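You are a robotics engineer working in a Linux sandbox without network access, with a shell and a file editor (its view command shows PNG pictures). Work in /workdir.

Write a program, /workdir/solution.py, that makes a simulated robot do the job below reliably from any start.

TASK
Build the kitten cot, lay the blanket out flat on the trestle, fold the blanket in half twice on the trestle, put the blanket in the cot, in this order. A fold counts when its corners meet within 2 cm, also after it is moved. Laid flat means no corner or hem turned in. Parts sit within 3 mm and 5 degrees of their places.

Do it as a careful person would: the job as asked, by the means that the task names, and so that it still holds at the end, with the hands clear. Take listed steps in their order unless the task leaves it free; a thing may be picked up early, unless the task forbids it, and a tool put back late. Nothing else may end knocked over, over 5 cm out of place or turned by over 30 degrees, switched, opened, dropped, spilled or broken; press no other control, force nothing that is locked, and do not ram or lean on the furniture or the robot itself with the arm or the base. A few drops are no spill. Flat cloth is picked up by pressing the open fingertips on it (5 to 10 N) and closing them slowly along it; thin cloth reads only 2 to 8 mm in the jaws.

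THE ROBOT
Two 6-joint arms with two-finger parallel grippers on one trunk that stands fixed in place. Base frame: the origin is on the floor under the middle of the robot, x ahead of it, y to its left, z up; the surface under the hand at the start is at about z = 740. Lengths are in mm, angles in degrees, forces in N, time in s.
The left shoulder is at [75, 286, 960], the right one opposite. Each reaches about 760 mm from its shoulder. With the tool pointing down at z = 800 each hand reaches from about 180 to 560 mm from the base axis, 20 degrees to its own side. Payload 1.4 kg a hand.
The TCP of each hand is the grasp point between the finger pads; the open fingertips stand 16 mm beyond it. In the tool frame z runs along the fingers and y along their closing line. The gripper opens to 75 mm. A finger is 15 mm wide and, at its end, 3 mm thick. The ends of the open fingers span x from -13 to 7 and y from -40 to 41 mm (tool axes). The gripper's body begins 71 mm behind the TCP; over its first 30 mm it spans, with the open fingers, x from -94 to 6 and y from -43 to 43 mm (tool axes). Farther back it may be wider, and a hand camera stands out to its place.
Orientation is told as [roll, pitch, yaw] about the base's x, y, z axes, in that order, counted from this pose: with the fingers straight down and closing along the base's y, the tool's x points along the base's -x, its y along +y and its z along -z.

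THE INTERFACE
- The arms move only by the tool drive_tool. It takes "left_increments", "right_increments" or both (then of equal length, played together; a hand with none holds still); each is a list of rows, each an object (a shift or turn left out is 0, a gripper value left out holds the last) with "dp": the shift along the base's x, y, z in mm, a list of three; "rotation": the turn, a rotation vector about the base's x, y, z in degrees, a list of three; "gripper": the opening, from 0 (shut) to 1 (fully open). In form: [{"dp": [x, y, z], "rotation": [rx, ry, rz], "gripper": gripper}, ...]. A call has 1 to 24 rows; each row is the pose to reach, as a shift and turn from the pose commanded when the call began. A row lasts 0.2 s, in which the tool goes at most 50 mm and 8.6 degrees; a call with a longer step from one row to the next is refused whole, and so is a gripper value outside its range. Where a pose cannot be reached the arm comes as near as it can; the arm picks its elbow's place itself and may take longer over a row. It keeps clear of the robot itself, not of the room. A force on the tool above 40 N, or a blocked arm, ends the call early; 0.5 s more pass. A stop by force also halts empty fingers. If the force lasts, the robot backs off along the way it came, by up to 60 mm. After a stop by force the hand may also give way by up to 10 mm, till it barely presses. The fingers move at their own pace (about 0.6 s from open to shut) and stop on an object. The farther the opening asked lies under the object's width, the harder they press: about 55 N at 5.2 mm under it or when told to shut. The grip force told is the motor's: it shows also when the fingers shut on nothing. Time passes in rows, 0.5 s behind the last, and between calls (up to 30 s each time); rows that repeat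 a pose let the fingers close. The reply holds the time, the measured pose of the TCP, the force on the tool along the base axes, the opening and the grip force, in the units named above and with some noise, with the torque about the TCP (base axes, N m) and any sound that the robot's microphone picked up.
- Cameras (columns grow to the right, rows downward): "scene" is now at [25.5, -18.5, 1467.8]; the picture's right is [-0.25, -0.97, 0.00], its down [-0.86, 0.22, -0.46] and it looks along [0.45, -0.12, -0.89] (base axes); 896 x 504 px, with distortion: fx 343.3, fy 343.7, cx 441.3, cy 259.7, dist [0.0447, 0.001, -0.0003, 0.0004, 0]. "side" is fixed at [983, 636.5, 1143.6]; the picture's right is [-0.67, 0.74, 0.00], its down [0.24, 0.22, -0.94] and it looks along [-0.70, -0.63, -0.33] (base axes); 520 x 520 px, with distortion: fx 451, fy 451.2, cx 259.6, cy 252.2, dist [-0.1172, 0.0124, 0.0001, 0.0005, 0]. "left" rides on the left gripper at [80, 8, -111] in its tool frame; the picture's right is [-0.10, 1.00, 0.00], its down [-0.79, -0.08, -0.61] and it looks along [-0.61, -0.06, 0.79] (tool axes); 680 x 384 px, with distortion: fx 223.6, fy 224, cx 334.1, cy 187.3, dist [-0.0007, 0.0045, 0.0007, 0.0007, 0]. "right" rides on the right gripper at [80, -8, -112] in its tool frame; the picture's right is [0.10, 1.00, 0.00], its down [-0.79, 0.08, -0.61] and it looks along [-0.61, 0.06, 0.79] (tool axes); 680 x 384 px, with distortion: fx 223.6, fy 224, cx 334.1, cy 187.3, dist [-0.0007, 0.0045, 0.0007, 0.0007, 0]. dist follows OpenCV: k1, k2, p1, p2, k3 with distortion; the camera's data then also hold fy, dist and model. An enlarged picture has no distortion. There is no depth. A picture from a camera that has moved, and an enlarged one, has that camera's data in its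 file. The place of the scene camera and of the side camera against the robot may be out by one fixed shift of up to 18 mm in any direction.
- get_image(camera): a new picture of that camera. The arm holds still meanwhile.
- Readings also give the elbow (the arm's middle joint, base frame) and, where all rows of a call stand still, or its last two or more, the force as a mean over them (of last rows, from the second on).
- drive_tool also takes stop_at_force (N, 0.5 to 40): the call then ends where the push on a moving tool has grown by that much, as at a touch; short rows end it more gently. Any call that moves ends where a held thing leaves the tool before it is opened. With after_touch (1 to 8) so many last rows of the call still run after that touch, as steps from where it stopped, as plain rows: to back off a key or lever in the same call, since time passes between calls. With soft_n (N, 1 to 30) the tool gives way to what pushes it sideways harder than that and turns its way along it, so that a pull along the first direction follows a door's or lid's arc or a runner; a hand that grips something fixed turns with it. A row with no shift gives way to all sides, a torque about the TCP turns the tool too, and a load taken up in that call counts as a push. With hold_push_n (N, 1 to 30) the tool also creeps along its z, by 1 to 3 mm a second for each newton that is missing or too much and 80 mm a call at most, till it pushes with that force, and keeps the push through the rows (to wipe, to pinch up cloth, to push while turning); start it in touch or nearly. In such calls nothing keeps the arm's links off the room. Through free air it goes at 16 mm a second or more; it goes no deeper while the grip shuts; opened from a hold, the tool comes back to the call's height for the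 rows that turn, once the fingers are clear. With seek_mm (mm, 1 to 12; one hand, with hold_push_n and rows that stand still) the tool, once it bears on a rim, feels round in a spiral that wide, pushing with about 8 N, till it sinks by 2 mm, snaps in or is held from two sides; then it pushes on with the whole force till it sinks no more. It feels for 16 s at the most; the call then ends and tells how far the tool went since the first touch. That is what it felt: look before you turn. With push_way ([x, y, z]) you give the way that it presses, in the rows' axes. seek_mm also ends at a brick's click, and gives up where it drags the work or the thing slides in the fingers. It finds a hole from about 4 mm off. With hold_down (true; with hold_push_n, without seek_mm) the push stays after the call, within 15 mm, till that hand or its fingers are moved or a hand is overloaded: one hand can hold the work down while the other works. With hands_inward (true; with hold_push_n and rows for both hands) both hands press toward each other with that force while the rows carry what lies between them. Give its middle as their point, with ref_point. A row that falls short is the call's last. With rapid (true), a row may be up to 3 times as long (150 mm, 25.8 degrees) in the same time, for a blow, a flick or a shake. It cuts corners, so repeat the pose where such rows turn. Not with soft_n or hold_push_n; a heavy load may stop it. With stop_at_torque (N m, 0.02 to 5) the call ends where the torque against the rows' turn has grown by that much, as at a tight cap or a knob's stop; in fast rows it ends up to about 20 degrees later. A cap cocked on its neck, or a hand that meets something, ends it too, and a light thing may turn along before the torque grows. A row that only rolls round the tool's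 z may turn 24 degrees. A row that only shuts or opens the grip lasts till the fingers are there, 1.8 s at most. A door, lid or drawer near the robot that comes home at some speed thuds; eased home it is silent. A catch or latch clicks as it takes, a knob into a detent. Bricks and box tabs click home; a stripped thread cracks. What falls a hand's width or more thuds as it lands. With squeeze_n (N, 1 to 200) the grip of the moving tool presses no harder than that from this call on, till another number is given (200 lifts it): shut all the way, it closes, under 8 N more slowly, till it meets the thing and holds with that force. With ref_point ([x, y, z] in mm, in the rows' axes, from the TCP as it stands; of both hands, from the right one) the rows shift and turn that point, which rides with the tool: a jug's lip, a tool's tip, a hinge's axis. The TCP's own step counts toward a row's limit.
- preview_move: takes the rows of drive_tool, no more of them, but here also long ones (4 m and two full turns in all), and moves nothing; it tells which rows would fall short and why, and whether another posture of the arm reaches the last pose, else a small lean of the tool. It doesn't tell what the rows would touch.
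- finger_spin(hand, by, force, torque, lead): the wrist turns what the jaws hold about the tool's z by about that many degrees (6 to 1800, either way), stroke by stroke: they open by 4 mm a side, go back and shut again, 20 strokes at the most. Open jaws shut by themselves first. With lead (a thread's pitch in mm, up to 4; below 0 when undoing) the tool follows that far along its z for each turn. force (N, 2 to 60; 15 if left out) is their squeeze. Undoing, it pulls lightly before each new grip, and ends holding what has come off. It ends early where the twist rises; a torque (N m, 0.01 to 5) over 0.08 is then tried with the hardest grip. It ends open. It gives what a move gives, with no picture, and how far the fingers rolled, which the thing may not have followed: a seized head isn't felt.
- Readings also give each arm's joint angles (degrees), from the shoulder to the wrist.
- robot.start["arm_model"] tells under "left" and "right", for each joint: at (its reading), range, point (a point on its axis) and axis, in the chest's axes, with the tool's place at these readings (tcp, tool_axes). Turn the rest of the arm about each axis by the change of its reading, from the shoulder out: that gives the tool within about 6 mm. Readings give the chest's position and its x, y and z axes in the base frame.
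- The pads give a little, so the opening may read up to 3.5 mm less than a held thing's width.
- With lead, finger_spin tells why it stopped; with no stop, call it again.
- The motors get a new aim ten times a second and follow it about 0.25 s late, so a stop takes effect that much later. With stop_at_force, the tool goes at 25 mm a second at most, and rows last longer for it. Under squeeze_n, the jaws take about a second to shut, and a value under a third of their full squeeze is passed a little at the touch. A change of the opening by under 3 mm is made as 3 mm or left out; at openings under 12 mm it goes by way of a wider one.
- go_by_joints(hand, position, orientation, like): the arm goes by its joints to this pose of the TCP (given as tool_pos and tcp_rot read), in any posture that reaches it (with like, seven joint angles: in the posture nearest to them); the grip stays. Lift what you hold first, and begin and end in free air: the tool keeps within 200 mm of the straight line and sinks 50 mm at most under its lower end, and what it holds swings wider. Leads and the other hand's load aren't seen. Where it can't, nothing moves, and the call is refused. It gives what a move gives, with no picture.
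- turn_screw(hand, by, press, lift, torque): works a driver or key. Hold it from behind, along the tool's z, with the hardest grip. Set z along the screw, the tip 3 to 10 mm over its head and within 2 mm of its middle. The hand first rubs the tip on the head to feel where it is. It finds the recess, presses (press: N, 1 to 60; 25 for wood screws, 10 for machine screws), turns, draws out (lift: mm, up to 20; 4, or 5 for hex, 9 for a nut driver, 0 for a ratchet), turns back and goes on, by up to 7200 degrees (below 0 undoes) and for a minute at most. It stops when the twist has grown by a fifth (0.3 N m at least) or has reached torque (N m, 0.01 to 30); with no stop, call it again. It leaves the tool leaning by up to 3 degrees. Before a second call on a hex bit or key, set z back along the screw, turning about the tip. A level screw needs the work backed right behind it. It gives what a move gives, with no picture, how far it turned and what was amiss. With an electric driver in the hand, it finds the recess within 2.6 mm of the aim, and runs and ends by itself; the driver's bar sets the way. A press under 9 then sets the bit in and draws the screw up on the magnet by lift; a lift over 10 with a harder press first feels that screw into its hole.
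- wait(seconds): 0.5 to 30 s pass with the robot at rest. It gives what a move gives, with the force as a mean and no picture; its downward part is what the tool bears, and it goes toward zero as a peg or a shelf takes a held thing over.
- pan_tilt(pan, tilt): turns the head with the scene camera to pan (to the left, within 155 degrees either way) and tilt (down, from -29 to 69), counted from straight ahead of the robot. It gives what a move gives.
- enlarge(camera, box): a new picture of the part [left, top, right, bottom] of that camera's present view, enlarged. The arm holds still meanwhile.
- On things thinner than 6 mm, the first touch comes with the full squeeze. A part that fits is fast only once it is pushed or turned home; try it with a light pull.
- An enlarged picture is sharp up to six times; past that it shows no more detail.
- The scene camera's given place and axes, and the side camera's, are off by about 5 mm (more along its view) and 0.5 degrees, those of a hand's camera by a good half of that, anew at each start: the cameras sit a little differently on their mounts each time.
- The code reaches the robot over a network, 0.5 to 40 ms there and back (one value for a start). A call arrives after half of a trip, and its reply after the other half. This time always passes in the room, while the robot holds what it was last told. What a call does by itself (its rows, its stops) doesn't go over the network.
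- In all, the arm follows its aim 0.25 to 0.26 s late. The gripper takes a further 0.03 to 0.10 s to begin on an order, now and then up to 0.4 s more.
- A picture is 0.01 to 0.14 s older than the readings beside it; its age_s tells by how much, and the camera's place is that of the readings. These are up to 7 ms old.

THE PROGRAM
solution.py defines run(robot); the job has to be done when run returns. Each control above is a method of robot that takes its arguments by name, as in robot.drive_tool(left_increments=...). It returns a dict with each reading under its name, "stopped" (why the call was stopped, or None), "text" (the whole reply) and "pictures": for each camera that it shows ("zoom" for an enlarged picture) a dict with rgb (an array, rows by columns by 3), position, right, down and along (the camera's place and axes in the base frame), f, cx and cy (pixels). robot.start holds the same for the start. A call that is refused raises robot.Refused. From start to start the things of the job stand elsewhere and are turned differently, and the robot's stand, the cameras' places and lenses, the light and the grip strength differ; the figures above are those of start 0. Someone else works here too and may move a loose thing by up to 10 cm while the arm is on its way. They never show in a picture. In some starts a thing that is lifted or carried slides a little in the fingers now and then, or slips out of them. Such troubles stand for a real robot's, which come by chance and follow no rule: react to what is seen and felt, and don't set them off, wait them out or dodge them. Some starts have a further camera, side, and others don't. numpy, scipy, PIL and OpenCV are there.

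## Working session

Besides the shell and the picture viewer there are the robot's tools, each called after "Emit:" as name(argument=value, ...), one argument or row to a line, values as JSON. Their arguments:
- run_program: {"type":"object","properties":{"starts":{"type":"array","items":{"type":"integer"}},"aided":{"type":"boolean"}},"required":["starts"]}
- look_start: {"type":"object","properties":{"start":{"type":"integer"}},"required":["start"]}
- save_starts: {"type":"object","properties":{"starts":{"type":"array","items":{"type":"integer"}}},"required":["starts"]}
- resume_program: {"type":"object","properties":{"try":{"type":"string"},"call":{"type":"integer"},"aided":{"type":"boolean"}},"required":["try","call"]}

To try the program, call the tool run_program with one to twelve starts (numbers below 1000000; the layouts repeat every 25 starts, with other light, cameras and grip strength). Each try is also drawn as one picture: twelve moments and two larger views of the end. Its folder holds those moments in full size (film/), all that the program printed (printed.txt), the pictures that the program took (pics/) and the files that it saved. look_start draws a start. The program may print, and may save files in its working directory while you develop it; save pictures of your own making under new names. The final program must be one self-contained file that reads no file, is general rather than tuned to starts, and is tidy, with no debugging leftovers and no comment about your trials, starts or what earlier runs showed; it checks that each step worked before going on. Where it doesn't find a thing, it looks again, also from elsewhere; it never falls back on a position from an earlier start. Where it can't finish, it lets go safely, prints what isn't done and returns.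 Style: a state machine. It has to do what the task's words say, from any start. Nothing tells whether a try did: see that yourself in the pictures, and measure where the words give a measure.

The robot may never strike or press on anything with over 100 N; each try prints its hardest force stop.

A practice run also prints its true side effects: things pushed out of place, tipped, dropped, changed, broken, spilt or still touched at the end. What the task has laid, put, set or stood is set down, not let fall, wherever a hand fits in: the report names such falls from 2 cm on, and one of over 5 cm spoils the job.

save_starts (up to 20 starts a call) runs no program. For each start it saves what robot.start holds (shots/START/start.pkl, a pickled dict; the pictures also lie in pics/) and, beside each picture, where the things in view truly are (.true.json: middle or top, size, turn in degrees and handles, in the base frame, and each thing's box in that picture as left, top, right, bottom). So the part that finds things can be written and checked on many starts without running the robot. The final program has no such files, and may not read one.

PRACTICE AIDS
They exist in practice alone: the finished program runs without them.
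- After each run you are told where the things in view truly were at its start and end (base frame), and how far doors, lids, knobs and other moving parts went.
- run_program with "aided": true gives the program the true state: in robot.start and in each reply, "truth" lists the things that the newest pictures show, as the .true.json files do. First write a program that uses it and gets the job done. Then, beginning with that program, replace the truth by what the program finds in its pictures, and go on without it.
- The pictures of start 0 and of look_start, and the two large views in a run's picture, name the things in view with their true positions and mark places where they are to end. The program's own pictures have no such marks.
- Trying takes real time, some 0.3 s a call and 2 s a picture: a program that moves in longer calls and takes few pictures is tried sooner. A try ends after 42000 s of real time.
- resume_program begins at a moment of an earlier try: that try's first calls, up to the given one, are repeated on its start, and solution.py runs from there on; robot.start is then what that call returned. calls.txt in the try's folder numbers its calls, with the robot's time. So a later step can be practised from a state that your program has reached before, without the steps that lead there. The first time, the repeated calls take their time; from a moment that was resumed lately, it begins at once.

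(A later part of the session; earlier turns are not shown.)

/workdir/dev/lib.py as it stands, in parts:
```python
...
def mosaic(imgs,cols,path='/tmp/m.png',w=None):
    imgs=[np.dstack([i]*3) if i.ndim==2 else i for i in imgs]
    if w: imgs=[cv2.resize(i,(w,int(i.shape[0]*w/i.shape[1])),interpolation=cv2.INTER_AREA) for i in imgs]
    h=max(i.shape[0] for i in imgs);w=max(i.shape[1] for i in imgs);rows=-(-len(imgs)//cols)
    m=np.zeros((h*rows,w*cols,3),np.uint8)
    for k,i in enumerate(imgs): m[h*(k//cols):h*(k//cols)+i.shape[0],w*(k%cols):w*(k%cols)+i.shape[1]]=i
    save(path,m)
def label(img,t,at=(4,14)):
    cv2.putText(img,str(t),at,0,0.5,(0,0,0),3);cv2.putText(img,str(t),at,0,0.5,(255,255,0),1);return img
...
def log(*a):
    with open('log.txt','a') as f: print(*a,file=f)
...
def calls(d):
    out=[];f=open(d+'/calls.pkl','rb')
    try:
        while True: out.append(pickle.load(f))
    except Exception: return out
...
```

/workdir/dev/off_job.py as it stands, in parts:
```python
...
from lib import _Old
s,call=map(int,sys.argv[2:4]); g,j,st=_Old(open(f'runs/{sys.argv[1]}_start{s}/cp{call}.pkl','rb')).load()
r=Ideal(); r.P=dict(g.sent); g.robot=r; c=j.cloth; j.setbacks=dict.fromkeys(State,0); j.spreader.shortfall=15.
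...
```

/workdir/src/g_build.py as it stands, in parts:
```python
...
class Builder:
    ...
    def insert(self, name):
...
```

View /tmp/m.png

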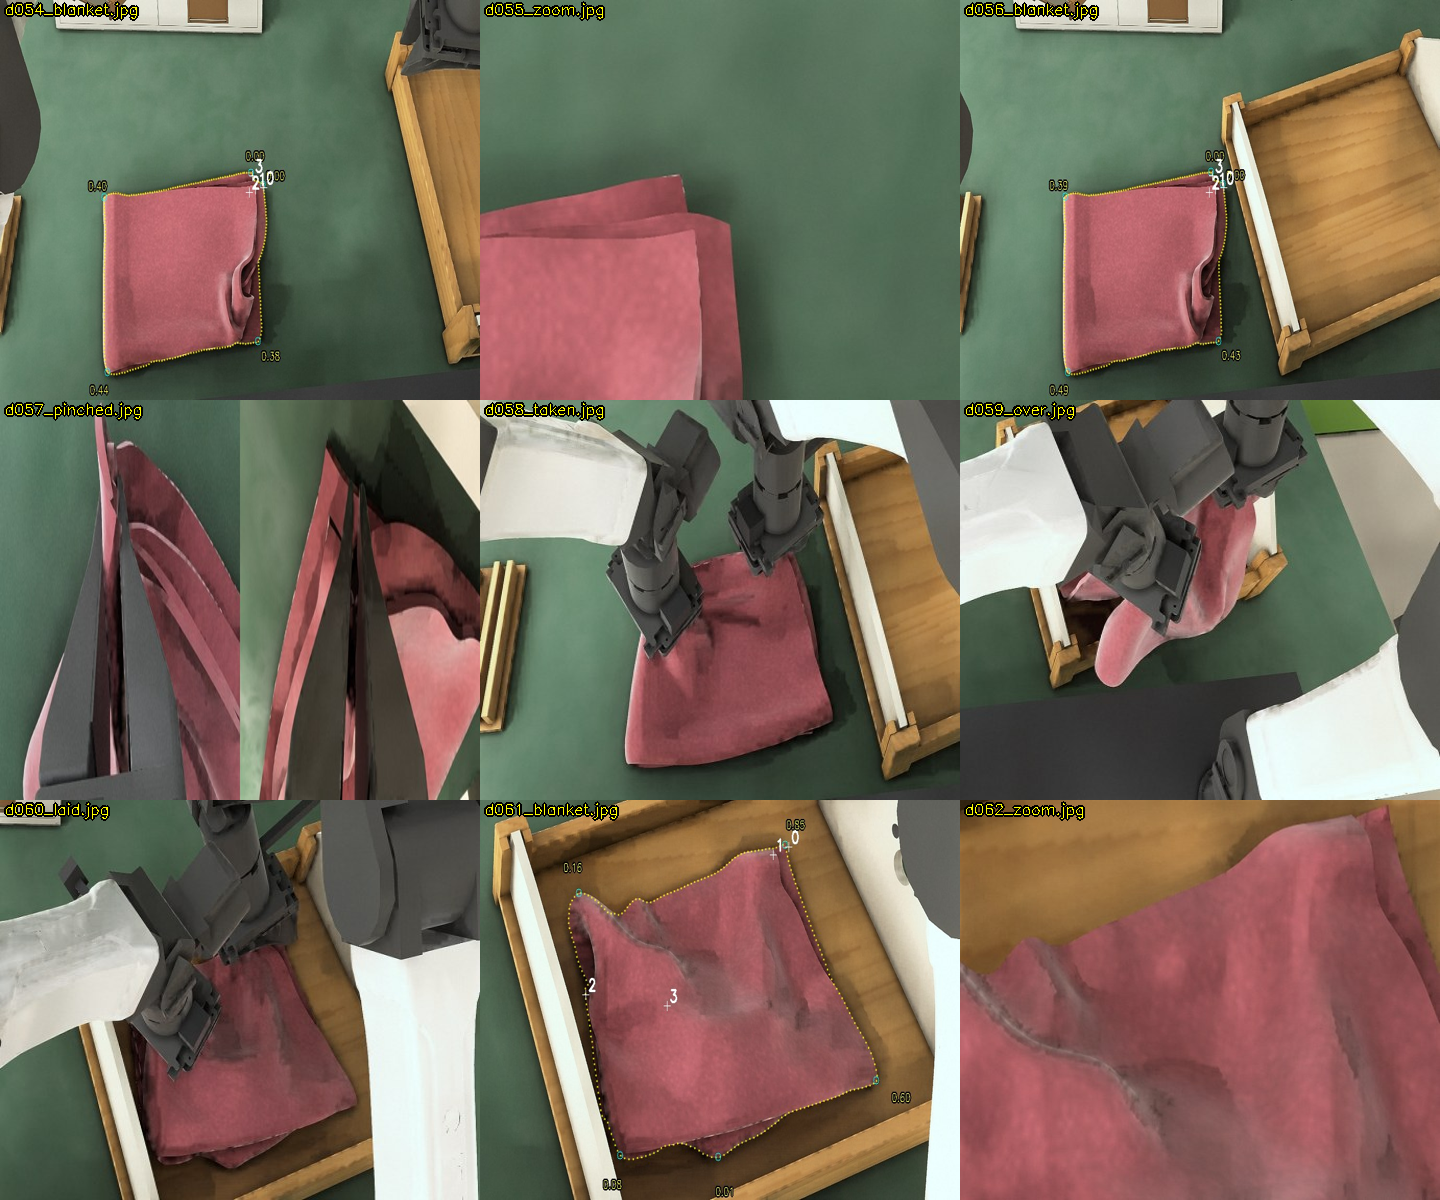

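```bash
cd /workdir; for s in 2 4 13 19; do echo "== $s"; sed -n '/STATE FOLD_ONCE/,/STATE DRAW_COT/p' runs/074_start$s/log.txt | cut -c1-300 | grep -v 'checkpoint\|zoom\|STATE\|misfit\|blanket' | awk '/stage/{n++; if(n%4!=1&&n%4!=0) next} {print}'; done; python3 - <<'E'
import sys; sys.path.insert(0,'dev')
from lib import *
ims=[]
for s in (0,2,4,13,19):
    L=open(f'runs/074_start{s}/log.txt').read(); L=L[L.index('FOLD1')-700:L.index('STATE DRAW_COT')]
    F=re.findall(r'd\d+_\w+\.jpg',L); F=[f for f in F if 'zoom' not in f]; F=F[[i for i,f in enumerate(F) if 'blanket' in f][0]:]
    for f in (F[0],F[1],F[2],F[-1]):
        im=Image.open(f'runs/074_start{s}/'+f).convert('RGB'); im.thumbnail((440,290)); ims.append(label(np.array(im),f'{s} {f}'))
mosaic(ims,4)
E
```

```text
== 2
[287 t=417.3 r=1134] fold {'left': 1, 'right': -1} {'left': array([473.8, 242.2, 740. ]), 'right': array([ 488.3, -277.1,  740. ])} 
[289 t=422.5 r=1142] pressed [(array([-2.2, -0.1,  0.9]), array([-0. , -0.1, -1. ])), (array([-1. ,  1.1, -0.4]), array([ 0.1, -0.1, -1. ]))] 
[293 t=426.3 r=1161] pinched [('l', 3.8, array([-13,   7,  43])), ('r', 2.5, array([-11,  -7,  43]))] CORNER [[0, 1, 20]] CORNER [[2, -10, 14]] d049_pinched.jpg
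[295 t=430.1 r=1177] moves {'left': array([16.1, -0.5,  0. ]), 'right': array([17. , 10.3,  0. ])} 
[297 t=432.5 r=1186] stage l tip [-199, -15, 173] off [-3, 1, -2] z [-0.  -0.4 -0.9] C [[2, 14, 3], [-199, -9, 194]] r tip [-197, 17, 174] off [-1, 1, -1] z [-0.   0.2 -1. ] C [[6, 13, 3], [-195, 8, 184]] d051_stage.jpg
[302 t=437.7 r=1210] stage l tip [-27, -16, 18] off [0, 0, 1] z [-0.1 -0.4 -0.9] C [[2, 14, 3], [-18, -7, 38]] r tip [-27, 16, 17] off [0, 0, 0] z [-0.1  0.4 -0.9] C [[6, 13, 3], [-28, 9, 29]] d054_stage.jpg
FOLD1 [197 521 199 519] A [12, -1, 9] B [7, -7, 8]
[307 t=443.0 r=1225] fold {'left': 1, 'right': -1} {'left': array([498.9, -50.1, 740. ]), 'right': array([301.2, -52. , 740. ])} 
[309 t=454.3 r=1241] pressed [(array([ 1.8,  0.1, -0.5]), array([ 0. , -0.2, -1. ])), (array([-1.8,  0.4,  4.2]), array([ 0.3,  0.4, -0.9]))] 
[313 t=458.8 r=1276] pinched [('l', 7.0, array([-2, -1, 42])), ('r', 3.0, array([-2, -1, 38]))] CORNER [[-5, 0, -2], [-15, 10, 18]] CORNER [[93, 94, 1]] d057_pinched.jpg
[316 t=466.3 r=1322] moves {'right': array([ -3.6, -12.7,   0. ])} 
[318 t=469.1 r=1339] stage l tip [-262, -19, 237] off [-1, -3, -5] z [ 0.4  0.2 -0.9] C [[-10, 0, 3], [-4, -6, 8], [-267, -18, 236], [-273, -4, 254]] r tip [-259, 20, 239] off [1, 4, -4] z [-0.6  0.6 -0.5] C [] d059_stage.jpg
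[324 t=476.5 r=1398] stage l tip [-29, -19, 25] off [1, -3, 2] z [ 0.4 -0.  -0.9] C [[2, -4, 3], [9, -11, 9], [-34, -18, 23], [-57, -5, 27]] r tip [-34, 27, 28] off [-4, 11, 5] z [-0.4  0.1 -0.9] C [] d062_stage.jpg
FOLD2 [205 271 209 248] [6, -6, 6] [21, -9, 11] [0, -4, 30] max 22
== 4
[232 t=366.8 r=806] fold {'left': 1, 'right': -1} {'left': array([470.7, 210. , 740. ]), 'right': array([ 451.1, -308.1,  740. ])} 
[234 t=372.0 r=814] pressed [(array([-0.7,  1.1,  3.2]), array([-0.2, -0.3, -0.9])), (array([-0.6,  0.2, -1.7]), array([-0.1,  0.1, -1. ]))] 
[238 t=375.7 r=836] pinched [('l', 2.4, array([-11,   6,  39])), ('r', 2.4, array([-16,  -3,  42]))] CORNER [[2, -7, 13]] CORNER [[-16, -12, 4]] d035_pinched.jpg
[240 t=379.5 r=857] moves {'left': array([-2.7,  5.2,  0. ]), 'right': array([20.7, 11.6,  0. ])} 
[242 t=381.7 r=870] stage l tip [-194, -18, 171] off [2, -2, -4] z [-0.2 -0.4 -0.9] C [[-5, 1, 3], [-197, -26, 184]] r tip [-194, 16, 173] off [1, 0, -2] z [-0.   0.2 -1. ] C [[-7, 0, 7], [-204, -3, 176]] d037_stage.jpg
[247 t=386.8 r=902] stage l tip [-26, -15, 19] off [1, 1, 2] z [-0.1 -0.4 -0.9] C [[-5, 1, 3], [-25, -24, 34]] r tip [-29, 17, 19] off [-2, 1, 2] z [-0.2  0.1 -1. ] C [[-7, 0, 7], [-40, -1, 28]] d040_stage.jpg
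FOLD1 [201 534 199 518] A [18, 1, 9] B [12, -12, 11]
[252 t=392.4 r=919] fold {'left': 1, 'right': -1} {'left': array([472.5, -70.9, 740. ]), 'right': array([271.5, -58.6, 740. ])} 
[254 t=403.3 r=933] pressed [(array([-1.6,  1.8, -2.1]), array([ 0. , -0.2, -1. ])), (array([-2. , -0.3,  2.3]), array([ 0.2,  0.3, -0.9]))] 
[258 t=407.5 r=964] pinched [('l', 6.5, array([-1,  0, 40])), ('r', 3.0, array([ 0, -3, 39]))] CORNER [[10, 7, 0], [4, 17, 6]] CORNER [[92, 84, 0]] d043_pinched.jpg
[260 t=413.7 r=1001] moves {'left': array([-30.4,  -8.1,   0. ]), 'right': array([  5.9, -13.8,   0. ])} 
[262 t=416.5 r=1020] stage l tip [-266, -11, 243] off [-3, 5, -2] z [ 0.8 -0.  -0.6] C [[-2, 25, 6], [7, 13, 12], [-255, -16, 243], [-258, -4, 246]] r tip [-267, 13, 244] off [-4, -3, -1] z [-0.6  0.2 -0.8] C [] d045_stage.jpg
[268 t=423.5 r=1069] stage l tip [-29, -20, 24] off [1, -4, 1] z [ 0.4 -0.2 -0.9] C [[0, 26, 8], [9, 13, 15], [-32, -14, 19], [-22, -24, 21]] r tip [-33, 16, 26] off [-3, 0, 3] z [-0.6 -0.  -0.8] C [] d048_stage.jpg
FOLD2 [203 270 203 260] [10, -14, 12] [11, -18, 24] [9, -30, 29] max 31
== 13
[282 t=428.2 r=1167] fold {'left': 1, 'right': -1} {'left': array([484.1, 226.1, 740. ]), 'right': array([ 451.8, -290.5,  740. ])} 
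[285 t=436.8 r=1177] pressed [(array([0.5, 0.5, 0.2]), array([-0.1, -0.1, -1. ])), (array([-1.5, -0.4, -0.7]), array([-0.1,  0.2, -1. ]))] 
[289 t=440.5 r=1195] pinched [('l', 2.5, array([-11,   9,  43])), ('r', 2.8, array([-16,  -1,  44]))] CORNER [[10, -1, 10]] CORNER [[-6, -11, 19]] d048_pinched.jpg
[291 t=444.5 r=1213] moves {'left': array([-8.5,  4.9,  0. ]), 'right': array([13.2, 11.1,  0. ])} 
[293 t=446.9 r=1223] stage l tip [-201, -17, 175] off [-4, -1, -2] z [ 0.  -0.4 -0.9] C [[7, 0, 3], [-197, -24, 186]] r tip [-202, 17, 174] off [-4, 1, -3] z [ 0.   0.2 -1. ] C [[2, 0, 4], [-203, 5, 193]] d050_stage.jpg
[298 t=452.4 r=1258] stage l tip [-24, -17, 18] off [3, -1, 1] z [-0.4 -0.5 -0.8] C [[7, 0, 3], [-12, -24, 28]] r tip [-26, 17, 18] off [1, 1, 1] z [-0.3 -0.1 -1. ] C [[3, -1, 4], [-22, 6, 41]] d053_stage.jpg
FOLD1 [192 529 200 519] A [21, -1, 9] B [10, 0, 10]
[303 t=457.9 r=1281] fold {'left': 1, 'right': -1} {'left': array([470.3, -51.6, 740. ]), 'right': array([278.2, -40.4, 740. ])} 
[306 t=473.1 r=1299] pressed [(array([-0.6, -0.3, -0.8]), array([ 0. , -0.2, -1. ])), (array([-1.3, -0.3,  4.2]), array([ 0.3,  0.4, -0.9]))] 
[310 t=477.4 r=1334] pinched [('l', 4.3, array([-5, -1, 41])), ('r', 2.2, array([-1, -3, 38]))] CORNER [[0, 10, 0], [-6, 24, 12]] CORNER [[97, 90, 3]] d056_pinched.jpg
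[312 t=483.4 r=1374] moves {'left': array([-32.4, -11.1,   0. ]), 'right': array([  2.2, -17.3,   0. ])} 
[314 t=486.4 r=1399] stage l tip [-259, -13, 243] off [3, 3, -1] z [ 0.4  0.2 -0.9] C [[0, 34, 4], [9, 34, 10], [-251, -9, 244], [-255, 8, 255]] r tip [-262, 12, 235] off [0, -4, -9] z [-0.7  0.4 -0.6] C [] d058_stage.jpg
[320 t=493.5 r=1453] stage l tip [-31, -15, 26] off [-1, 1, 3] z [ 0.2 -0.1 -1. ] C [[7, 34, 3], [16, 34, 8], [-24, -10, 25], [-44, 2, 28]] r tip [-34, 18, 26] off [-4, 2, 3] z [-0.4  0.2 -0.9] C [] d061_stage.jpg
FOLD2 [210 270 202 248] [9, 0, 8] [6, -20, 20] [-12, -31, 28] max 38
== 19
[199 t=318.5 r=736] fold {'left': 1, 'right': -1} {'left': array([453.6, 231.5, 740. ]), 'right': array([ 466.3, -285.1,  740. ])} 
[202 t=328.0 r=748] pressed [(array([2.7, 1.3, 1.5]), array([-0.2, -0.2, -0.9])), (array([ 0.5, -0.8,  0. ]), array([-0.1,  0.1, -1. ]))] 
[206 t=331.7 r=767] pinched [('l', 3.2, array([-6,  7, 44])), ('r', 6.1, array([-12,  -8,  42]))] CORNER [[6, -11, 4]] CORNER [[0, 0, 0]] d032_pinched.jpg
[208 t=335.9 r=792] moves {'left': array([-4.2, -7. ,  0. ]), 'right': array([-13.7,   0.1,   0. ])} 
[210 t=338.1 r=805] stage l tip [-197, -16, 175] off [-1, 0, -1] z [-0.2 -0.4 -0.9] C [[-5, 7, 3], [-197, -31, 180]] r tip [-197, 18, 175] off [0, 2, 0] z [ 0.   0.2 -1. ] C [[2, 4, 3], [-195, 19, 176]] d034_stage.jpg
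[215 t=343.1 r=835] stage l tip [-25, -16, 19] off [2, 0, 2] z [-0.3 -0.3 -0.9] C [[-5, 7, 3], [-20, -31, 26]] r tip [-26, 16, 18] off [1, 0, 1] z [-0.2  0.4 -0.9] C [[4, 5, 4], [-18, 20, 20]] d037_stage.jpg
FOLD1 [197 531 197 521] A [20, 10, 17] B [5, 6, 22]
[220 t=348.9 r=854] fold {'left': 1, 'right': -1} {'left': array([467.1, -59.9, 740. ]), 'right': array([269.8, -55.5, 740. ])} 
[223 t=363.1 r=872] pressed [(array([ 0.1,  1.1, -0.3]), array([ 0. , -0.2, -1. ])), (array([-1.1,  0.4,  4.3]), array([ 0.2,  0.5, -0.9]))] 
[227 t=368.0 r=911] pinched [('l', 3.2, array([ 0,  0, 42])), ('r', 5.5, array([-1, -1, 37]))] CORNER [[2, -7, 5], [-3, 10, 14]] CORNER [[79, 92, 10]] d040_pinched.jpg
[229 t=373.7 r=949] moves {'left': array([-30.6,  18.5,   0. ]), 'right': array([-17.1,  -5.9,   0. ])} 
[231 t=376.4 r=969] stage l tip [-261, -18, 241] off [2, -2, -4] z [ 0.4  0.1 -0.9] C [[-1, -3, 3], [1, 3, 22], [-260, -32, 246], [-258, -12, 256]] r tip [-267, 16, 242] off [-4, 0, -3] z [-0.6  0.2 -0.8] C [] d042_stage.jpg
[237 t=384.2 r=1032] stage l tip [-28, -19, 23] off [2, -3, 0] z [ 0.4 -0.4 -0.8] C [[1, -4, 4], [4, 1, 21], [-38, -7, 28], [-16, -18, 39]] r tip [-39, 24, 30] off [-9, 8, 7] z [-0.4 -0.2 -0.9] C [] d045_stage.jpg
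FOLD2 [201 292 199 227] [5, 7, 18] [41, -29, 35] [-7, -19, 46] max 50
```

View /tmp/m.png

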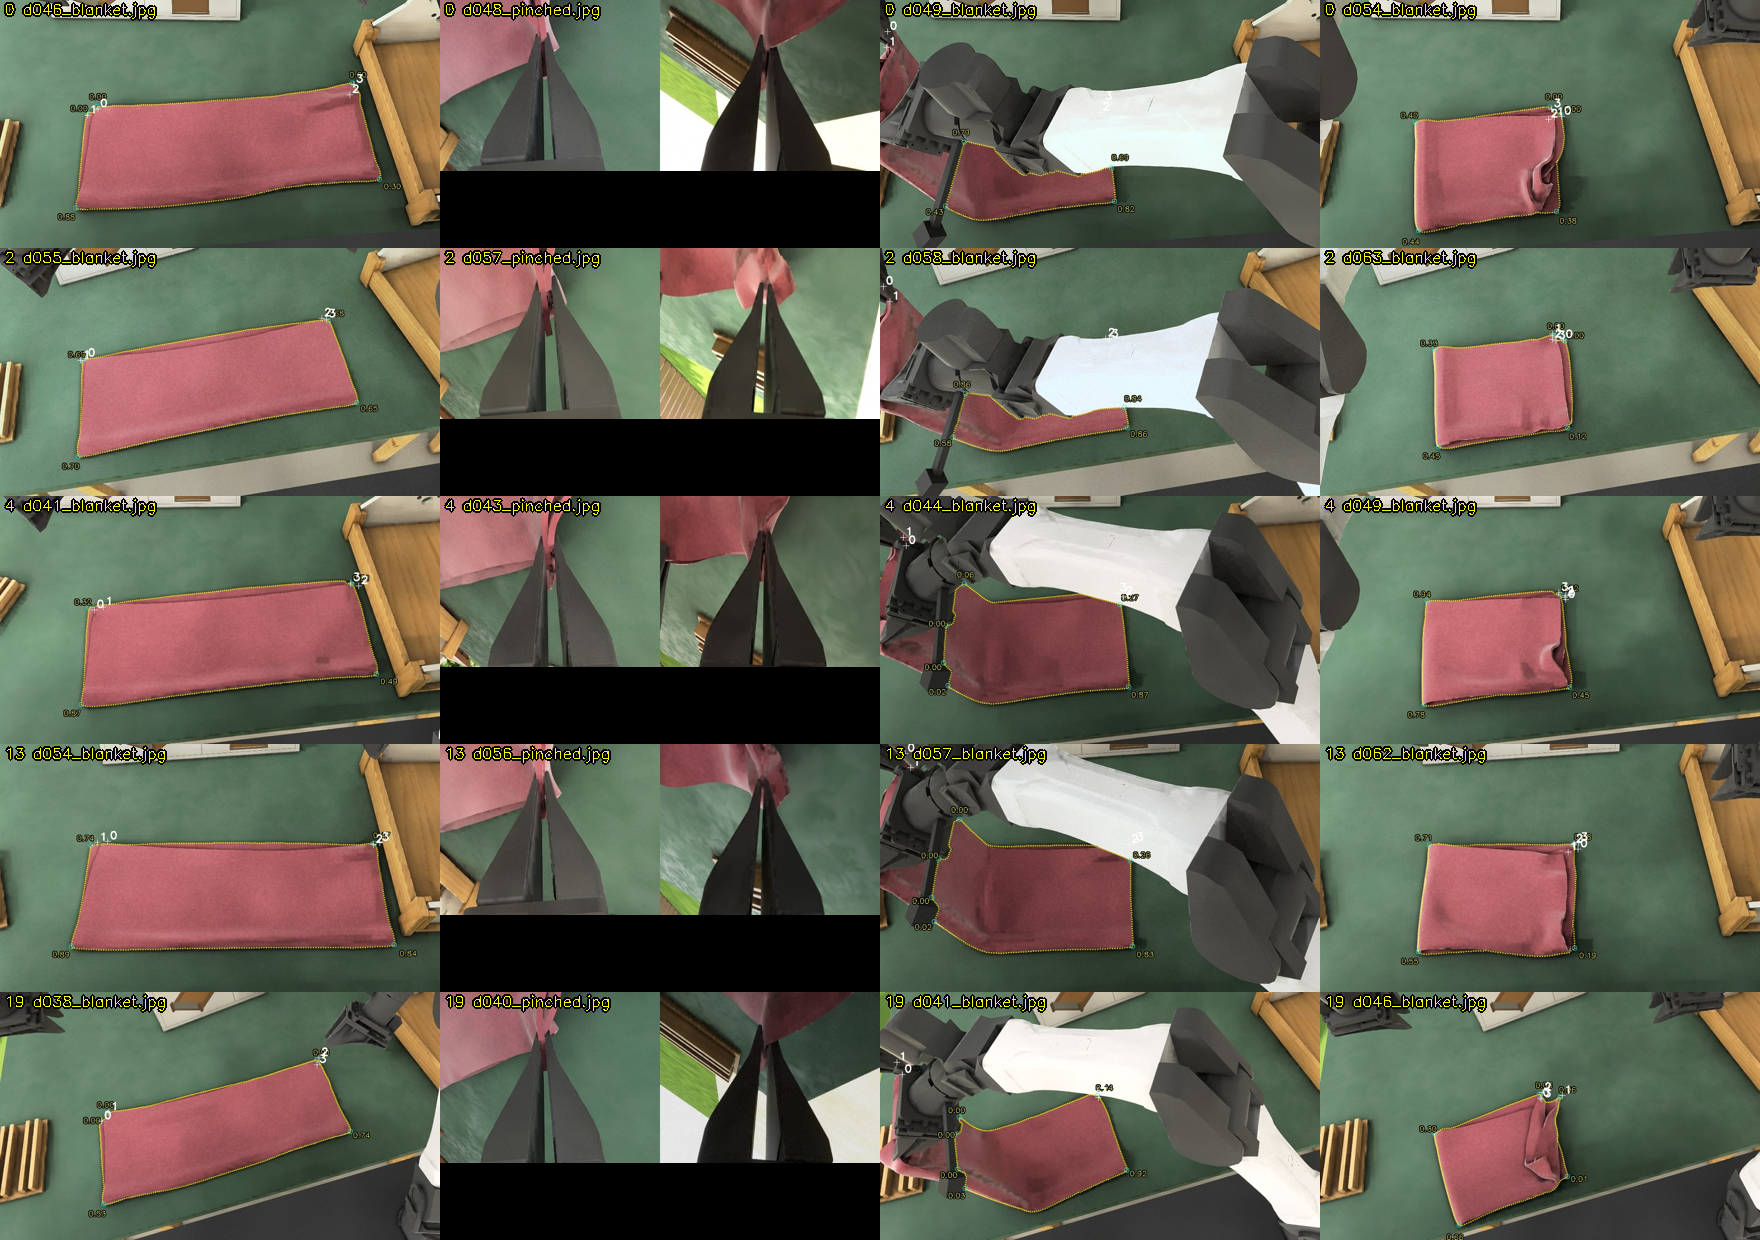

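```bash
cd /workdir; for d in $(grep -l FOLDCOT runs/0[5-7]*/log.txt); do echo "== $d"; grep -h 'BEGIN\|FOLD2\|FOLDCOT\| taken \| over \| laid \[\[' $d | cut -c1-200; done | tail -90
```

```text
== runs/050_start1/log.txt
BEGIN Sun Jan  3 14:24:14 2027 tuck(robot,sway=1.6,aside=36,side=22,drag=40)
FOLDCOT [206 231 217 275] [-1, 0, 36] [29, -7, 40] [15, -11, 61] max 30
== runs/055_start1/log.txt
FOLD2 [202 283 200 261] [7, 3, 9] [37, -5, 5] [20, -24, 19] max 37
FOLDCOT [198 323 160 259] [125, 141, 36] [128, 134, 31] [133, 123, 53] max 187
== runs/055_start10/log.txt
FOLD2 [207 267 202 260] [19, 24, 5] [18, 23, 15] [18, 2, 19] max 30
FOLDCOT [199 315 177 263] [132, 144, 31] [133, 137, 38] [138, 133, 64] max 194
== runs/055_start13/log.txt
FOLD2 [195 265 204 257] [15, 6, 3] [3, 14, 29] [6, -5, 29] max 19
FOLDCOT [184 274 209 264] [35, 2, 31] [36, 12, 37] [31, 3, 52] max 38
== runs/055_start19/log.txt
FOLD2 [200 278 210 263] [7, 10, 9] [33, 8, 10] [14, -11, 18] max 34
FOLDCOT [206 290 188 261] [166, 170, 31] [180, 171, 31] [168, 164, 43] max 248
== runs/055_start2/log.txt
FOLD2 [209 290 202 261] [12, -4, 3] [49, -28, 8] [30, -49, 24] max 57
FOLDCOT [408 248 297 203] [30, 283, 32] [75, 260, 35] [-32, -76, 3] max 364
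== runs/055_start7/log.txt
FOLD2 [204 288 228 259] [19, 13, 3] [16, 26, 19] [-129, -75, 19] max 177
FOLDCOT [398 267 213 330] [0, 16, 31] [25, 28, 37] [-71, -252, 3] max 295
== runs/058_start1/log.txt
BEGIN Sun Jan  3 23:48:40 2027 VERBOSE[0]=True; try_tuck(robot,'055',260,False,True,follow=1.1,aside=34)
FOLDCOT [126 321 163 271] [122, 110, 31] [131, 105, 31] [134, 88, 52] max 167
== runs/059_start13/log.txt
FOLD2 [200 269 209 252] [11, -5, 10] [5, 0, 15] [2, -1, 21] max 11
FOLDCOT [115 335 180 271] [157, 92, 31] [159, 97, 36] [155, 101, 41] max 186
== runs/074_start0/log.txt
FOLD2 [208 284 202 229] [8, 14, 16] [25, -2, 11] [10, -8, 23] max 25
[376 t=640.9 r=1818] taken [[0, 0, 3], [-3, -4, 38], [-14, -18, 68], [-21, -7, 69]] max 22 span 218.27 216.52 [7.9, 4.0] d058_taken.jpg
[380 t=652.7 r=1891] over [[0, 0, 31], [-18, -75, 39], [-49, -244, 233], [-53, -231, 231]] max 248 span 208.31 207.85 [7.6, 3.3] d059_over.jpg
[382 t=657.5 r=1923] laid [[0, 0, 31], [-18, -75, 36], [78, -211, 67], [74, -197, 63]] max 224 span 208.30 207.85 [7.6, 3.3] d060_laid.jpg
FOLDCOT [166 275 200 241] [-72, 27, 36] [-236, -58, 43] [-218, -56, 41] max 242
```

```bash
cd /workdir; cat > /tmp/c.py <<'E'
import sys; sys.path.insert(0,'dev')
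from lib import *
for s in sys.argv[2:]:
    d=f'runs/{sys.argv[1]}_start{s}'; C=calls(d); T={}
    for c in C:
        for o in c[3].get('truth',[]):
            if 'cot' in o['name']: T[c[0]]=(np.array(o.get('centre',o.get('top')))[:2].round(),round(o['yaw']))
    print('==',s); L=open(d+'/log.txt').read(); L=L[L.index('STATE DRAW_COT'):]
    for l in L.split('\n'):
        m=re.match(r'\[(\d+) .*?\] (cot|drag|took) (.*)',l)
        if m: print(m[1],m[2],m[3],'TRUE %s %s'%T[int(m[1])] if m[2]=='cot' and int(m[1]) in T else '')
E
python3 /tmp/c.py 074 0 4 19
```

```text
== 0
293 cot [ 391.  -465.6  740. ] -88.86 0.96  TRUE [ 387. -468.] -89
293 drag right 12.87 [ 269.9 -326.5  790. ] [-0.2 -0.  -1. ] to [ 458.6 -306.7  740. ] -124.17  
295 cot [ 390.9 -465.6  740. ] -88.87 0.98  TRUE [772. 118.] -95
297 took right 11.80 [-0.7 -2.4 -0.5]  
304 cot [ 407.  -452.4  740. ] -89.00 0.07  TRUE [772. 118.] -95
306 cot [ 501.2 -347.8  740. ] -125.89 0.64  TRUE [772. 118.] -95
306 drag right 2.48 [ 512.4 -530.6  790. ] [ 0.5 -0.4 -0.8] to [ 387.1 -287.   740. ] -161.00  
308 cot [ 505.6 -341.5  740. ] -125.68 0.60  TRUE [772. 118.] -95
309 cot [ 505.7 -341.5  740. ] -125.67 0.60  TRUE [772. 118.] -95
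309 drag right 2.78 [ 517.6 -524.2  790. ] [ 0.5 -0.4 -0.8] to [ 383.7 -314.9  740. ] -160.62  
311 cot [ 505.8 -341.5  740. ] -125.64 0.58  TRUE [772. 118.] -95
315 took right 24.00 [-1.   4.8  0.1]  
317 cot [ 531.8 -358.   740. ] -122.20 0.51  TRUE [772. 118.] -95
317 drag right 0.85 [ 556.4 -540.8  790. ] [ 0.5 -0.3 -0.8] to [ 385.1 -294.6  740. ] -167.17  
319 cot [ 525.6 -354.3  740. ] -122.22 0.55  TRUE [772. 118.] -95
320 cot [ 525.6 -354.2  740. ] -122.21 0.56  TRUE [772. 118.] -95
320 drag right 1.69 [ 537.7 -529.1  790. ] [ 0.4 -0.3 -0.9] to [ 376.1 -306.1  740. ] -164.59  
322 cot [ 525.4 -354.3  740. ] -122.23 0.57  TRUE [772. 118.] -95
326 took right 24.00 [-6.7  5.7 -1.5]  
328 cot [ 553.2 -367.3  740.1] -117.73 0.49  TRUE [772. 118.] -95
330 cot [ 487.4 -332.5  740. ] -118.25 0.77  TRUE [772. 118.] -95
330 drag right 8.85 [ 522.4 -512.   790. ] [ 0.6 -0.3 -0.8] to [ 417.3 -317.6  740. ] -137.54  
332 cot [ 487.4 -332.4  740. ] -118.25 0.96  TRUE [772. 118.] -95
335 took right 11.80 [-0.8 -1.8  0.9]  
339 cot [ 459.6 -361.6  740. ] -138.05 0.60  TRUE [772. 118.] -95
339 drag right 2.02 [ 401.6 -508.7  790. ] [ 0.1 -0.1 -1. ] to [ 373.  -304.2  740. ] -162.99  
341 cot [ 458.7 -361.3  740. ] -137.03 0.64  TRUE [772. 118.] -95
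345 took right 13.00 [-8.6  8.5  4.9]  
351 cot [ 433.8 -348.7  740. ] -145.64 0.07  TRUE [772. 118.] -95
353 cot [ 369.2 -278.9  740. ] -163.15 0.77  TRUE [772. 118.] -95
356 cot [ 369.  -278.9  740. ] -163.14 0.97  TRUE [772. 118.] -95
356 drag right 0.63 [ 466.7 -113.5  790. ] [-0.1  0.2 -1. ] to [ 389.2 -281.1  740. ] -168.37  
358 cot [ 369. -279.  740.] -163.04 0.97  TRUE [772. 118.] -95
361 took right 11.80 [ 0.3 -0.6  1.8]  
366 cot [ 387.9 -278.9  740. ] -167.71 0.97  TRUE [772. 118.] -95
390 cot [ 387.9 -278.5  740.1] -167.69 0.96  TRUE [ 383. -281.] -168
390 drag right 9.34 [ 251.8 -318.5  790. ] [ 0.  -0.2 -1. ] to [ 521.2 -462.   740.1] -117.97  
393 cot [ 387.9 -278.5  740.1] -167.66 0.95  TRUE [772. 118.] -95
395 took right 11.80 [-0.5  0.  -0.5]  
402 cot [ 384.5 -299.   740.1] -164.27 0.08  TRUE [772. 118.] -95
404 cot [767.3 390.1 740. ] -140.92 0.12  TRUE [772. 118.] -95
406 cot [ 382.4 -298.2  740.1] -163.75 0.08  TRUE [ 517. -465.] -116
408 cot [735.5 421.7 740. ] -134.68 0.06  TRUE [ 517. -465.] -116
409 cot [ 388.3 -300.3  740.1] -165.30 0.08  TRUE [ 517. -465.] -116
411 cot [738.8 418.3 740. ] -140.59 0.07  TRUE [ 517. -465.] -116
412 cot [ 386.6 -299.6  740.1] -164.88 0.08  TRUE [ 517. -465.] -116
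414 cot [736.4 418.5 740. ] -139.90 0.06  TRUE [ 517. -465.] -116
== 4
273 cot [ 418.3 -475.4  740. ] -90.10 0.97  TRUE [ 414. -488.] -90
273 drag right 15.62 [ 288.5 -333.7  790. ] [-0.2  0.  -1. ] to [ 472.4 -328.3  740. ] -123.22  
275 cot [ 418.3 -475.3  740. ] -90.06 0.96  TRUE [810.  75.] -96
277 took right 11.90 [-0.7 -1.3  0.6]  
284 cot [ 423.7 -472.1  740. ] -86.66 0.05  TRUE [810.  75.] -96
286 cot [ 515.4 -368.5  740. ] -124.61 0.64  TRUE [810.  75.] -96
286 drag right 7.55 [ 521.5 -544.6  790. ] [ 0.5 -0.4 -0.8] to [ 416.8 -327.6  740. ] -152.75  
288 cot [ 518.9 -363.5  740. ] -124.45 0.58  TRUE [810.  75.] -96
289 cot [ 518.9 -363.5  740. ] -124.45 0.58  TRUE [810.  75.] -96
289 drag right 8.40 [ 520.3 -536.   790. ] [ 0.4 -0.3 -0.9] to [ 425.6 -336.6  740. ] -149.85  
291 cot [ 519.  -363.3  740. ] -124.34 0.58  TRUE [810.  75.] -96
295 took right 24.00 [-5.6  4.2 -0.9]  
297 cot [ 535.3 -370.4  740. ] -120.68 0.44  TRUE [810.  75.] -96
299 cot [ 477.3 -335.9  740. ] -121.42 0.76  TRUE [810.  75.] -96
299 drag right 10.55 [ 652.1 -276.8  790. ] [ 0.5 -0.3 -0.8] to [ 439.4 -456.1  740. ] -154.91  
301 cot [ 477.5 -335.6  740. ] -121.50 0.97  TRUE [810.  75.] -96
304 took right 11.90 [-1.6 -0.1 -0.5]  
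310 cot [ 473.8 -346.7  740. ] -119.90 0.07  TRUE [810.  75.] -96
312 cot [ 466.8 -523.3  740. ] -155.56 0.40  TRUE [810.  75.] -96
315 cot [ 473.1 -341.7  740. ] -118.74 0.06  TRUE [810.  75.] -96
317 cot [ 466.4 -523.4  740. ] -155.71 0.48  TRUE [810.  75.] -96
318 cot [ 473.8 -345.2  740. ] -119.45 0.07  TRUE [810.  75.] -96
320 cot [ 466.3 -523.5  740. ] -155.77 0.47  TRUE [810.  75.] -96
321 cot [ 474.1 -343.7  740. ] -118.78 0.06  TRUE [810.  75.] -96
323 cot [ 466.2 -523.5  740. ] -155.79 0.46  TRUE [810.  75.] -96
324 cot [ 473.8 -344.8  740. ] -119.33 0.06  TRUE [810.  75.] -96
326 cot [ 466.3 -523.5  740. ] -155.76 0.48  TRUE [810.  75.] -96
327 cot [ 473.7 -344.8  740. ] -119.43 0.06  TRUE [810.  75.] -96
329 cot [ 466.3 -523.5  740. ] -155.78 0.46  TRUE [810.  75.] -96
330 cot [ 473.9 -347.6  740. ] -120.23 0.06  TRUE [810.  75.] -96
332 cot [ 466.3 -523.5  740. ] -155.79 0.46  TRUE [810.  75.] -96
333 cot [ 473.1 -341.7  740. ] -118.70 0.06  TRUE [810.  75.] -96
335 cot [ 466.3 -523.4  740. ] -155.78 0.46  TRUE [810.  75.] -96
== 19
242 cot [ 416.9 -668.1  740. ] -84.29 1.00  TRUE [ 421. -675.] -84
242 drag right 11.62 [ 273.4 -540.3  790. ] [-0. -0. -1.] to [ 497.  -443.6  740. ] -133.16  
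244 cot [ 416.6 -668.2  740. ] -84.35 0.97  TRUE [ 800. -135.] -78
246 took right 12.00 [ 0.2 -3.1  0.9]  
253 cot [ 416.6 -668.2  740. ] -84.35 0.00  TRUE [ 800. -135.] -78
255 cot [ 560.4 -474.   740. ] -133.33 0.64  TRUE [ 800. -135.] -78
255 drag right 0.45 [ 413.2 -529.7  790. ] [ 0.1 -0.1 -1. ] to [ 404.1 -321.1  740. ] -171.33  
257 cot [ 543.1 -491.1  740. ] -134.25 0.58  TRUE [ 800. -135.] -78
258 cot [ 543.2 -491.1  740. ] -134.27 0.50  TRUE [ 800. -135.] -78
258 drag right 0.55 [ 351.4 -501.6  790. ] [-0.  0. -1.] to [ 406.5 -320.9  740. ] -171.73  
260 cot [ 543.1 -491.   740. ] -134.29 0.49  TRUE [ 800. -135.] -78
262 cot [ 488.8 -438.1  740. ] -134.43 0.76  TRUE [ 800. -135.] -78
263 cot [ 488.7 -438.   740. ] -134.43 0.95  TRUE [ 800. -135.] -78
263 drag right 0.63 [ 475.5 -623.2  790. ] [ 0.5 -0.4 -0.8] to [ 406.5 -316.8  740. ] -168.57  
265 cot [ 488.8 -438.   740. ] -134.43 0.96  TRUE [ 800. -135.] -78
268 took right 11.80 [-1.5 -2.8  0.6]  
272 cot [ 505.8 -443.3  740. ] -138.26 0.02  TRUE [ 800. -135.] -78
274 cot [ 406.2 -322.   740. ] -169.54 0.87  TRUE [ 800. -135.] -78
294 cot [ 406.1 -321.1  740. ] -169.56 0.93  TRUE [ 800. -135.] -78
294 drag right 9.06 [ 254.9 -281.5  790. ] [ 0.  -0.2 -1. ] to [ 503.2 -543.2  740. ] -110.78  
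296 cot [ 406.5 -321.1  740. ] -169.55 0.95  TRUE [ 409. -327.] -169
300 took right 12.00 [ 1.1 -0.3  0.9]  
307 cot [ 426.5 -304.7  740. ] -165.03 0.05  TRUE [ 395. -495.] -113
309 cot [ 421.9 -767.9  740. ] -153.50 0.14  TRUE [ 395. -495.] -113
311 cot [ 426.4 -304.5  740. ] -165.05 0.05  TRUE [ 395. -495.] -113
313 cot [ 421.2 -762.5  740. ] -154.20 0.06  TRUE [ 395. -495.] -113
314 cot [ 426.4 -304.4  740. ] -165.09 0.05  TRUE [ 395. -495.] -113
316 cot [ 423.4 -761.2  740. ] -154.92 0.07  TRUE [ 395. -495.] -113
```

```bash
cd /workdir; for d in runs/06*_start*/log.txt runs/07[0-3]_start*/log.txt; do echo "== $d"; grep -h 'BEGIN' $d | cut -c31-200; grep -v 'BEGIN\|checkpoint\|^   #\|END\|scoop\|blanket' $d | tail -5 | cut -c1-210; done
```

```text
== runs/060_start13/log.txt
 try_crease(robot,'059',101,{'right':0},see='right',cot=True)
[15 t=196.8 r=49] closing 19.50 tips [[-22, -3, 11], [-38, -5, 1]] C [[196, 100, 2], [206, 93, 9], [203, 95, 15], [190, 93, 20]] 
[18 t=197.8 r=58] closing 8.40 tips [[-17, 3, 10], [-24, 1, 6]] C [[196, 100, 2], [207, 94, 9], [204, 95, 15], [190, 94, 20]] 
[20 t=199.6 r=71] pinched [('r', 8.4, array([-2,  0, 41]))] CORNER [[195, 97, -20]] d001_pinched.jpg
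!pinched [[0, 0, 3], [-5, -11, 10], [-4, -7, 16], [-6, 6, 21]] max 17 [ 519. -121.  743.] 0.23
EXC Refused('634 is not a number from 0 to 520') [('run', 5), ('<module>', 1), ('try_crease', 24), ('shot', 16), ('side_view', 211), ('call', 36), ('call', 68), ('_answer', 54)]
== runs/061_start13/log.txt
 try_crease(robot,'059',101)
!before [[0, 0, 3], [-4, -11, 10], [0, -5, 15], [-1, -2, 21]] max 11 [ 515. -127.  743.] 0.26
== runs/062_start13/log.txt
 try_crease(robot,'059',101,{'right':0})
!pinched [[0, 0, 3], [-6, -11, 10], [-7, -7, 16], [-7, 10, 20]] max 21 [ 521. -124.  743.] 0.23
hang [[0, 0, 17], [28, 14, 19], [43, 18, 45], [39, 26, 75]] max 46 [537.  56. 757.] 0.08
half [[0, 0, 3], [47, 19, 20], [41, 1, 32], [14, 2, 36]] max 50 [540.  44. 743.] 0.17
laid [[0, 0, 3], [39, 5, 19], [27, -8, 23], [4, 4, 28]] max 39 [538.  41. 743.] 0.22
end [[0, 0, 3], [39, 5, 19], [28, -8, 23], [5, 4, 28]] max 39 [538.  41. 743.] 0.24
== runs/063_start13/log.txt
 try_crease(robot,'059',101,inset=44,depth=44,splay=45,before=74,step=14)
!pinched [[0, 0, 3], [-5, -11, 10], [-2, -7, 14], [-4, 0, 20]] max 12 [ 519. -121.  743.] 0.23
hang [[0, 0, 62], [20, -10, 58], [23, -24, 63], [52, -20, 93]] max 55 [570. 100. 802.] 0.07
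half [[0, 0, 3], [18, -3, 6], [44, -30, 3], [39, -24, 12]] max 53 [531.  92. 743.] 0.18
laid [[0, 0, 3], [17, -3, 8], [33, -25, 9], [25, -18, 19]] max 41 [515.  98. 743.] 0.24
end [[0, 0, 3], [17, -2, 8], [33, -25, 9], [19, -15, 19]] max 41 [515.  98. 743.] 0.27
== runs/064_start13/log.txt
 try_crease(robot,'059',101,inset=44,depth=44,splay=45,before=74,step=14,edge=-1,turn_by=-90,see='right')
!pinched [[0, 0, 40], [-9, -15, 51], [-3, -12, 54], [0, -23, 75]] max 23 [480. -95. 780.] 0.23
hang [[0, 0, 274], [-11, -7, 293], [-6, -10, 289], [-4, -34, 299]] max 34 [ 578.  -65. 1014.] 0.07
half [[0, 0, 6], [-38, -189, 136], [-39, -195, 132], [-30, -215, 143]] max 217 [465. 107. 746.] 0.18
laid [[0, 0, 3], [-102, -190, 43], [-97, -194, 40], [-83, -206, 53]] max 222 [441. 101. 743.] 0.22
end [[0, 0, 3], [-139, -212, 3], [-145, -214, 6], [-138, -216, 24]] max 258 [442. 103. 743.] 0.25
== runs/065_start13/log.txt
 try_squeeze(robot,'059',101,see='right')
!before [[0, 0, 3], [-4, -11, 10], [0, -5, 15], [-1, -2, 21]] max 11 [ 515. -127.  743.] 0.26
EXC IndexError('list index out of range') [('run', 5), ('<module>', 1), ('try_squeeze', 54), ('sheet', 213)]
== runs/066_start13/log.txt
 try_squeeze(robot,'059',101,{'right':-1},see='right',whole=False)
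[13 t=199.2 r=47] closing 35.60 tips [[14, 3, -2], [-22, 3, -1]] C [[-1, -23, 18], [-14, -28, 22], [-7, -24, 29], [-7, -22, 35]] 
[16 t=200.4 r=57] closing 19.50 tips [[5, 3, -2], [-15, 3, -2]] C [[-8, -24, 21], [-16, -27, 25], [-10, -24, 34], [-14, -20, 45]] 
[19 t=202.1 r=72] closing 10.80 tips [[0, 3, -2], [-11, 3, -2]] C [[-8, -25, 18], [-13, -30, 21], [-14, -27, 30], [-15, -20, 46]] 
[21 t=204.0 r=87] pinched [('r', 10.8, array([-3, -1, 38]))] CORNER [[-3, -26, 16], [-8, -31, 19], [-10, -28, 27], [-10, -21, 43]] d001_pinched.jpg
!pinched [[0, 0, 55], [0, -7, 58], [-3, -6, 66], [-9, -2, 82]] max 10 [ 511. -133.  795.] 0.22
== runs/067_start13/log.txt
 try_one(robot,'059',101,sway=60,turn_by=90,at=(20,-100))
hang [[0, 0, 352], [7, 3, 364], [5, 5, 373], [-14, 11, 396]] max 22 [ 301. -228. 1092.] 0.08
z [ 0.4  0.4 -0.8]
half [[0, 0, 94], [3, 3, 112], [1, 3, 127], [-14, -9, 147]] max 20 [479. -82. 834.] 0.16
z [-0.1 -0.3 -1. ]
end [[0, 0, 3], [8, 18, 10], [10, 20, 15], [7, 19, 32]] max 22 [531. -42. 743.] 0.19
== runs/068_start13/log.txt
 j,st=again(robot,'059',101); g=j.rig; sc=j.scene; a=u8(g.close_up(apply(sc.rack,RACK*(1.8,1.6,3)))); g.travel({'left':frame(turn(EZ,110)@DOWN,apply(sc.rack,(20,-135,110)
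== runs/069_start13/log.txt
 j,st=again(robot,'059',101); g=j.rig; sc=j.scene; f=lambda y,z: sc.rack@frame(turn(EX,25)@DOWN,(0,y,z))@shift(-TIP); g.travel({'left':f(-80,60)},sc.boxes(),{'left':0}); 
EXC NameError("name 'sc' is not defined") [('run', 5), ('<module>', 1), ('<lambda>', 1)]
== runs/070_start13/log.txt
 j,st=again(robot,'059',101); g=j.rig; sc=j.scene; f=lambda y,z: sc.rack@frame(turn(EX,25)@DOWN,(0,y,z))@shift(-TIP); g.travel({'left':f(-80,60)},sc.boxes(),{'left':0}); 
[ 1.7 -4.4 -3.7]
== runs/071_start13/log.txt
 j,st=again(robot,'059',101); g=j.rig; sc=j.scene; a=side_view(apply(sc.leaflet,(0,70,110)),300,200,(660,440)); f=lambda y,z: sc.leaflet@frame(turn(EX,50)@DOWN,(0,y,z))@s
[107 t=191.8 r=26] stand left True (np.float64(1.5033296378373135), np.float64(0.14142134726243288)) 
[108 t=192.5 r=29] stand right True (np.float64(0.5385164807134989), np.float64(0.10000000000002006)) 
EXC Stopped("stopped in row 11 (left hand): the force on the tool changed by as much as was asked; the commanded pose now lies on the row's line, as far along as the tool got") [('run', 5), ('<module>', 1), ('m
== runs/072_start13/log.txt
 j,st=again(robot,'059',101); g=j.rig; sc=j.scene; f0=lambda y,z: sc.leaflet@frame(turn(EX,40)@DOWN,(0,y,z))@shift(-TIP); f=lambda y,z:max((f0(y,z)@frame(turn(EZ,k)) for 
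15 [-40.4 -76.7   0.6] [-5.3, -3.2, 15.7]
30 [-44.  -70.8  -1.8] [-10.4, 0.0, 25.8]
45 [-44.5 -70.4  -2.3] [-11.9, 0.0, 26.7]
60 [-45.8 -70.8  -2.5] [-12.4, -1.3, 26.7]
85 [-45.8 -69.7  -3. ] [-13.8, -1.5, 28.3]
== runs/073_start13/log.txt
 j,st=again(robot,'059',101); g=j.rig; sc=j.scene; Y=(-40,-20,10,25,40,55,70); p=plan_paths(g,{'left':[Station(apply(sc.leaflet,(-120,y,70 if y<-30 else 30)),0,give=0,mar
10 [-116.9    7.5   25. ] [3.0, -1.5, 0.6]
25 [-116.3   23.    33.1] [-3.6, -0.3, 1.3]
40 [-113.7   40.9   39.5] [-5.7, 2.1, 1.9]
55 [-113.1   57.2   43.6] [-5.3, 0.2, 2.5]
70 [-112.1   75.1   47.8] [0.1, -1.0, 3.5]
```

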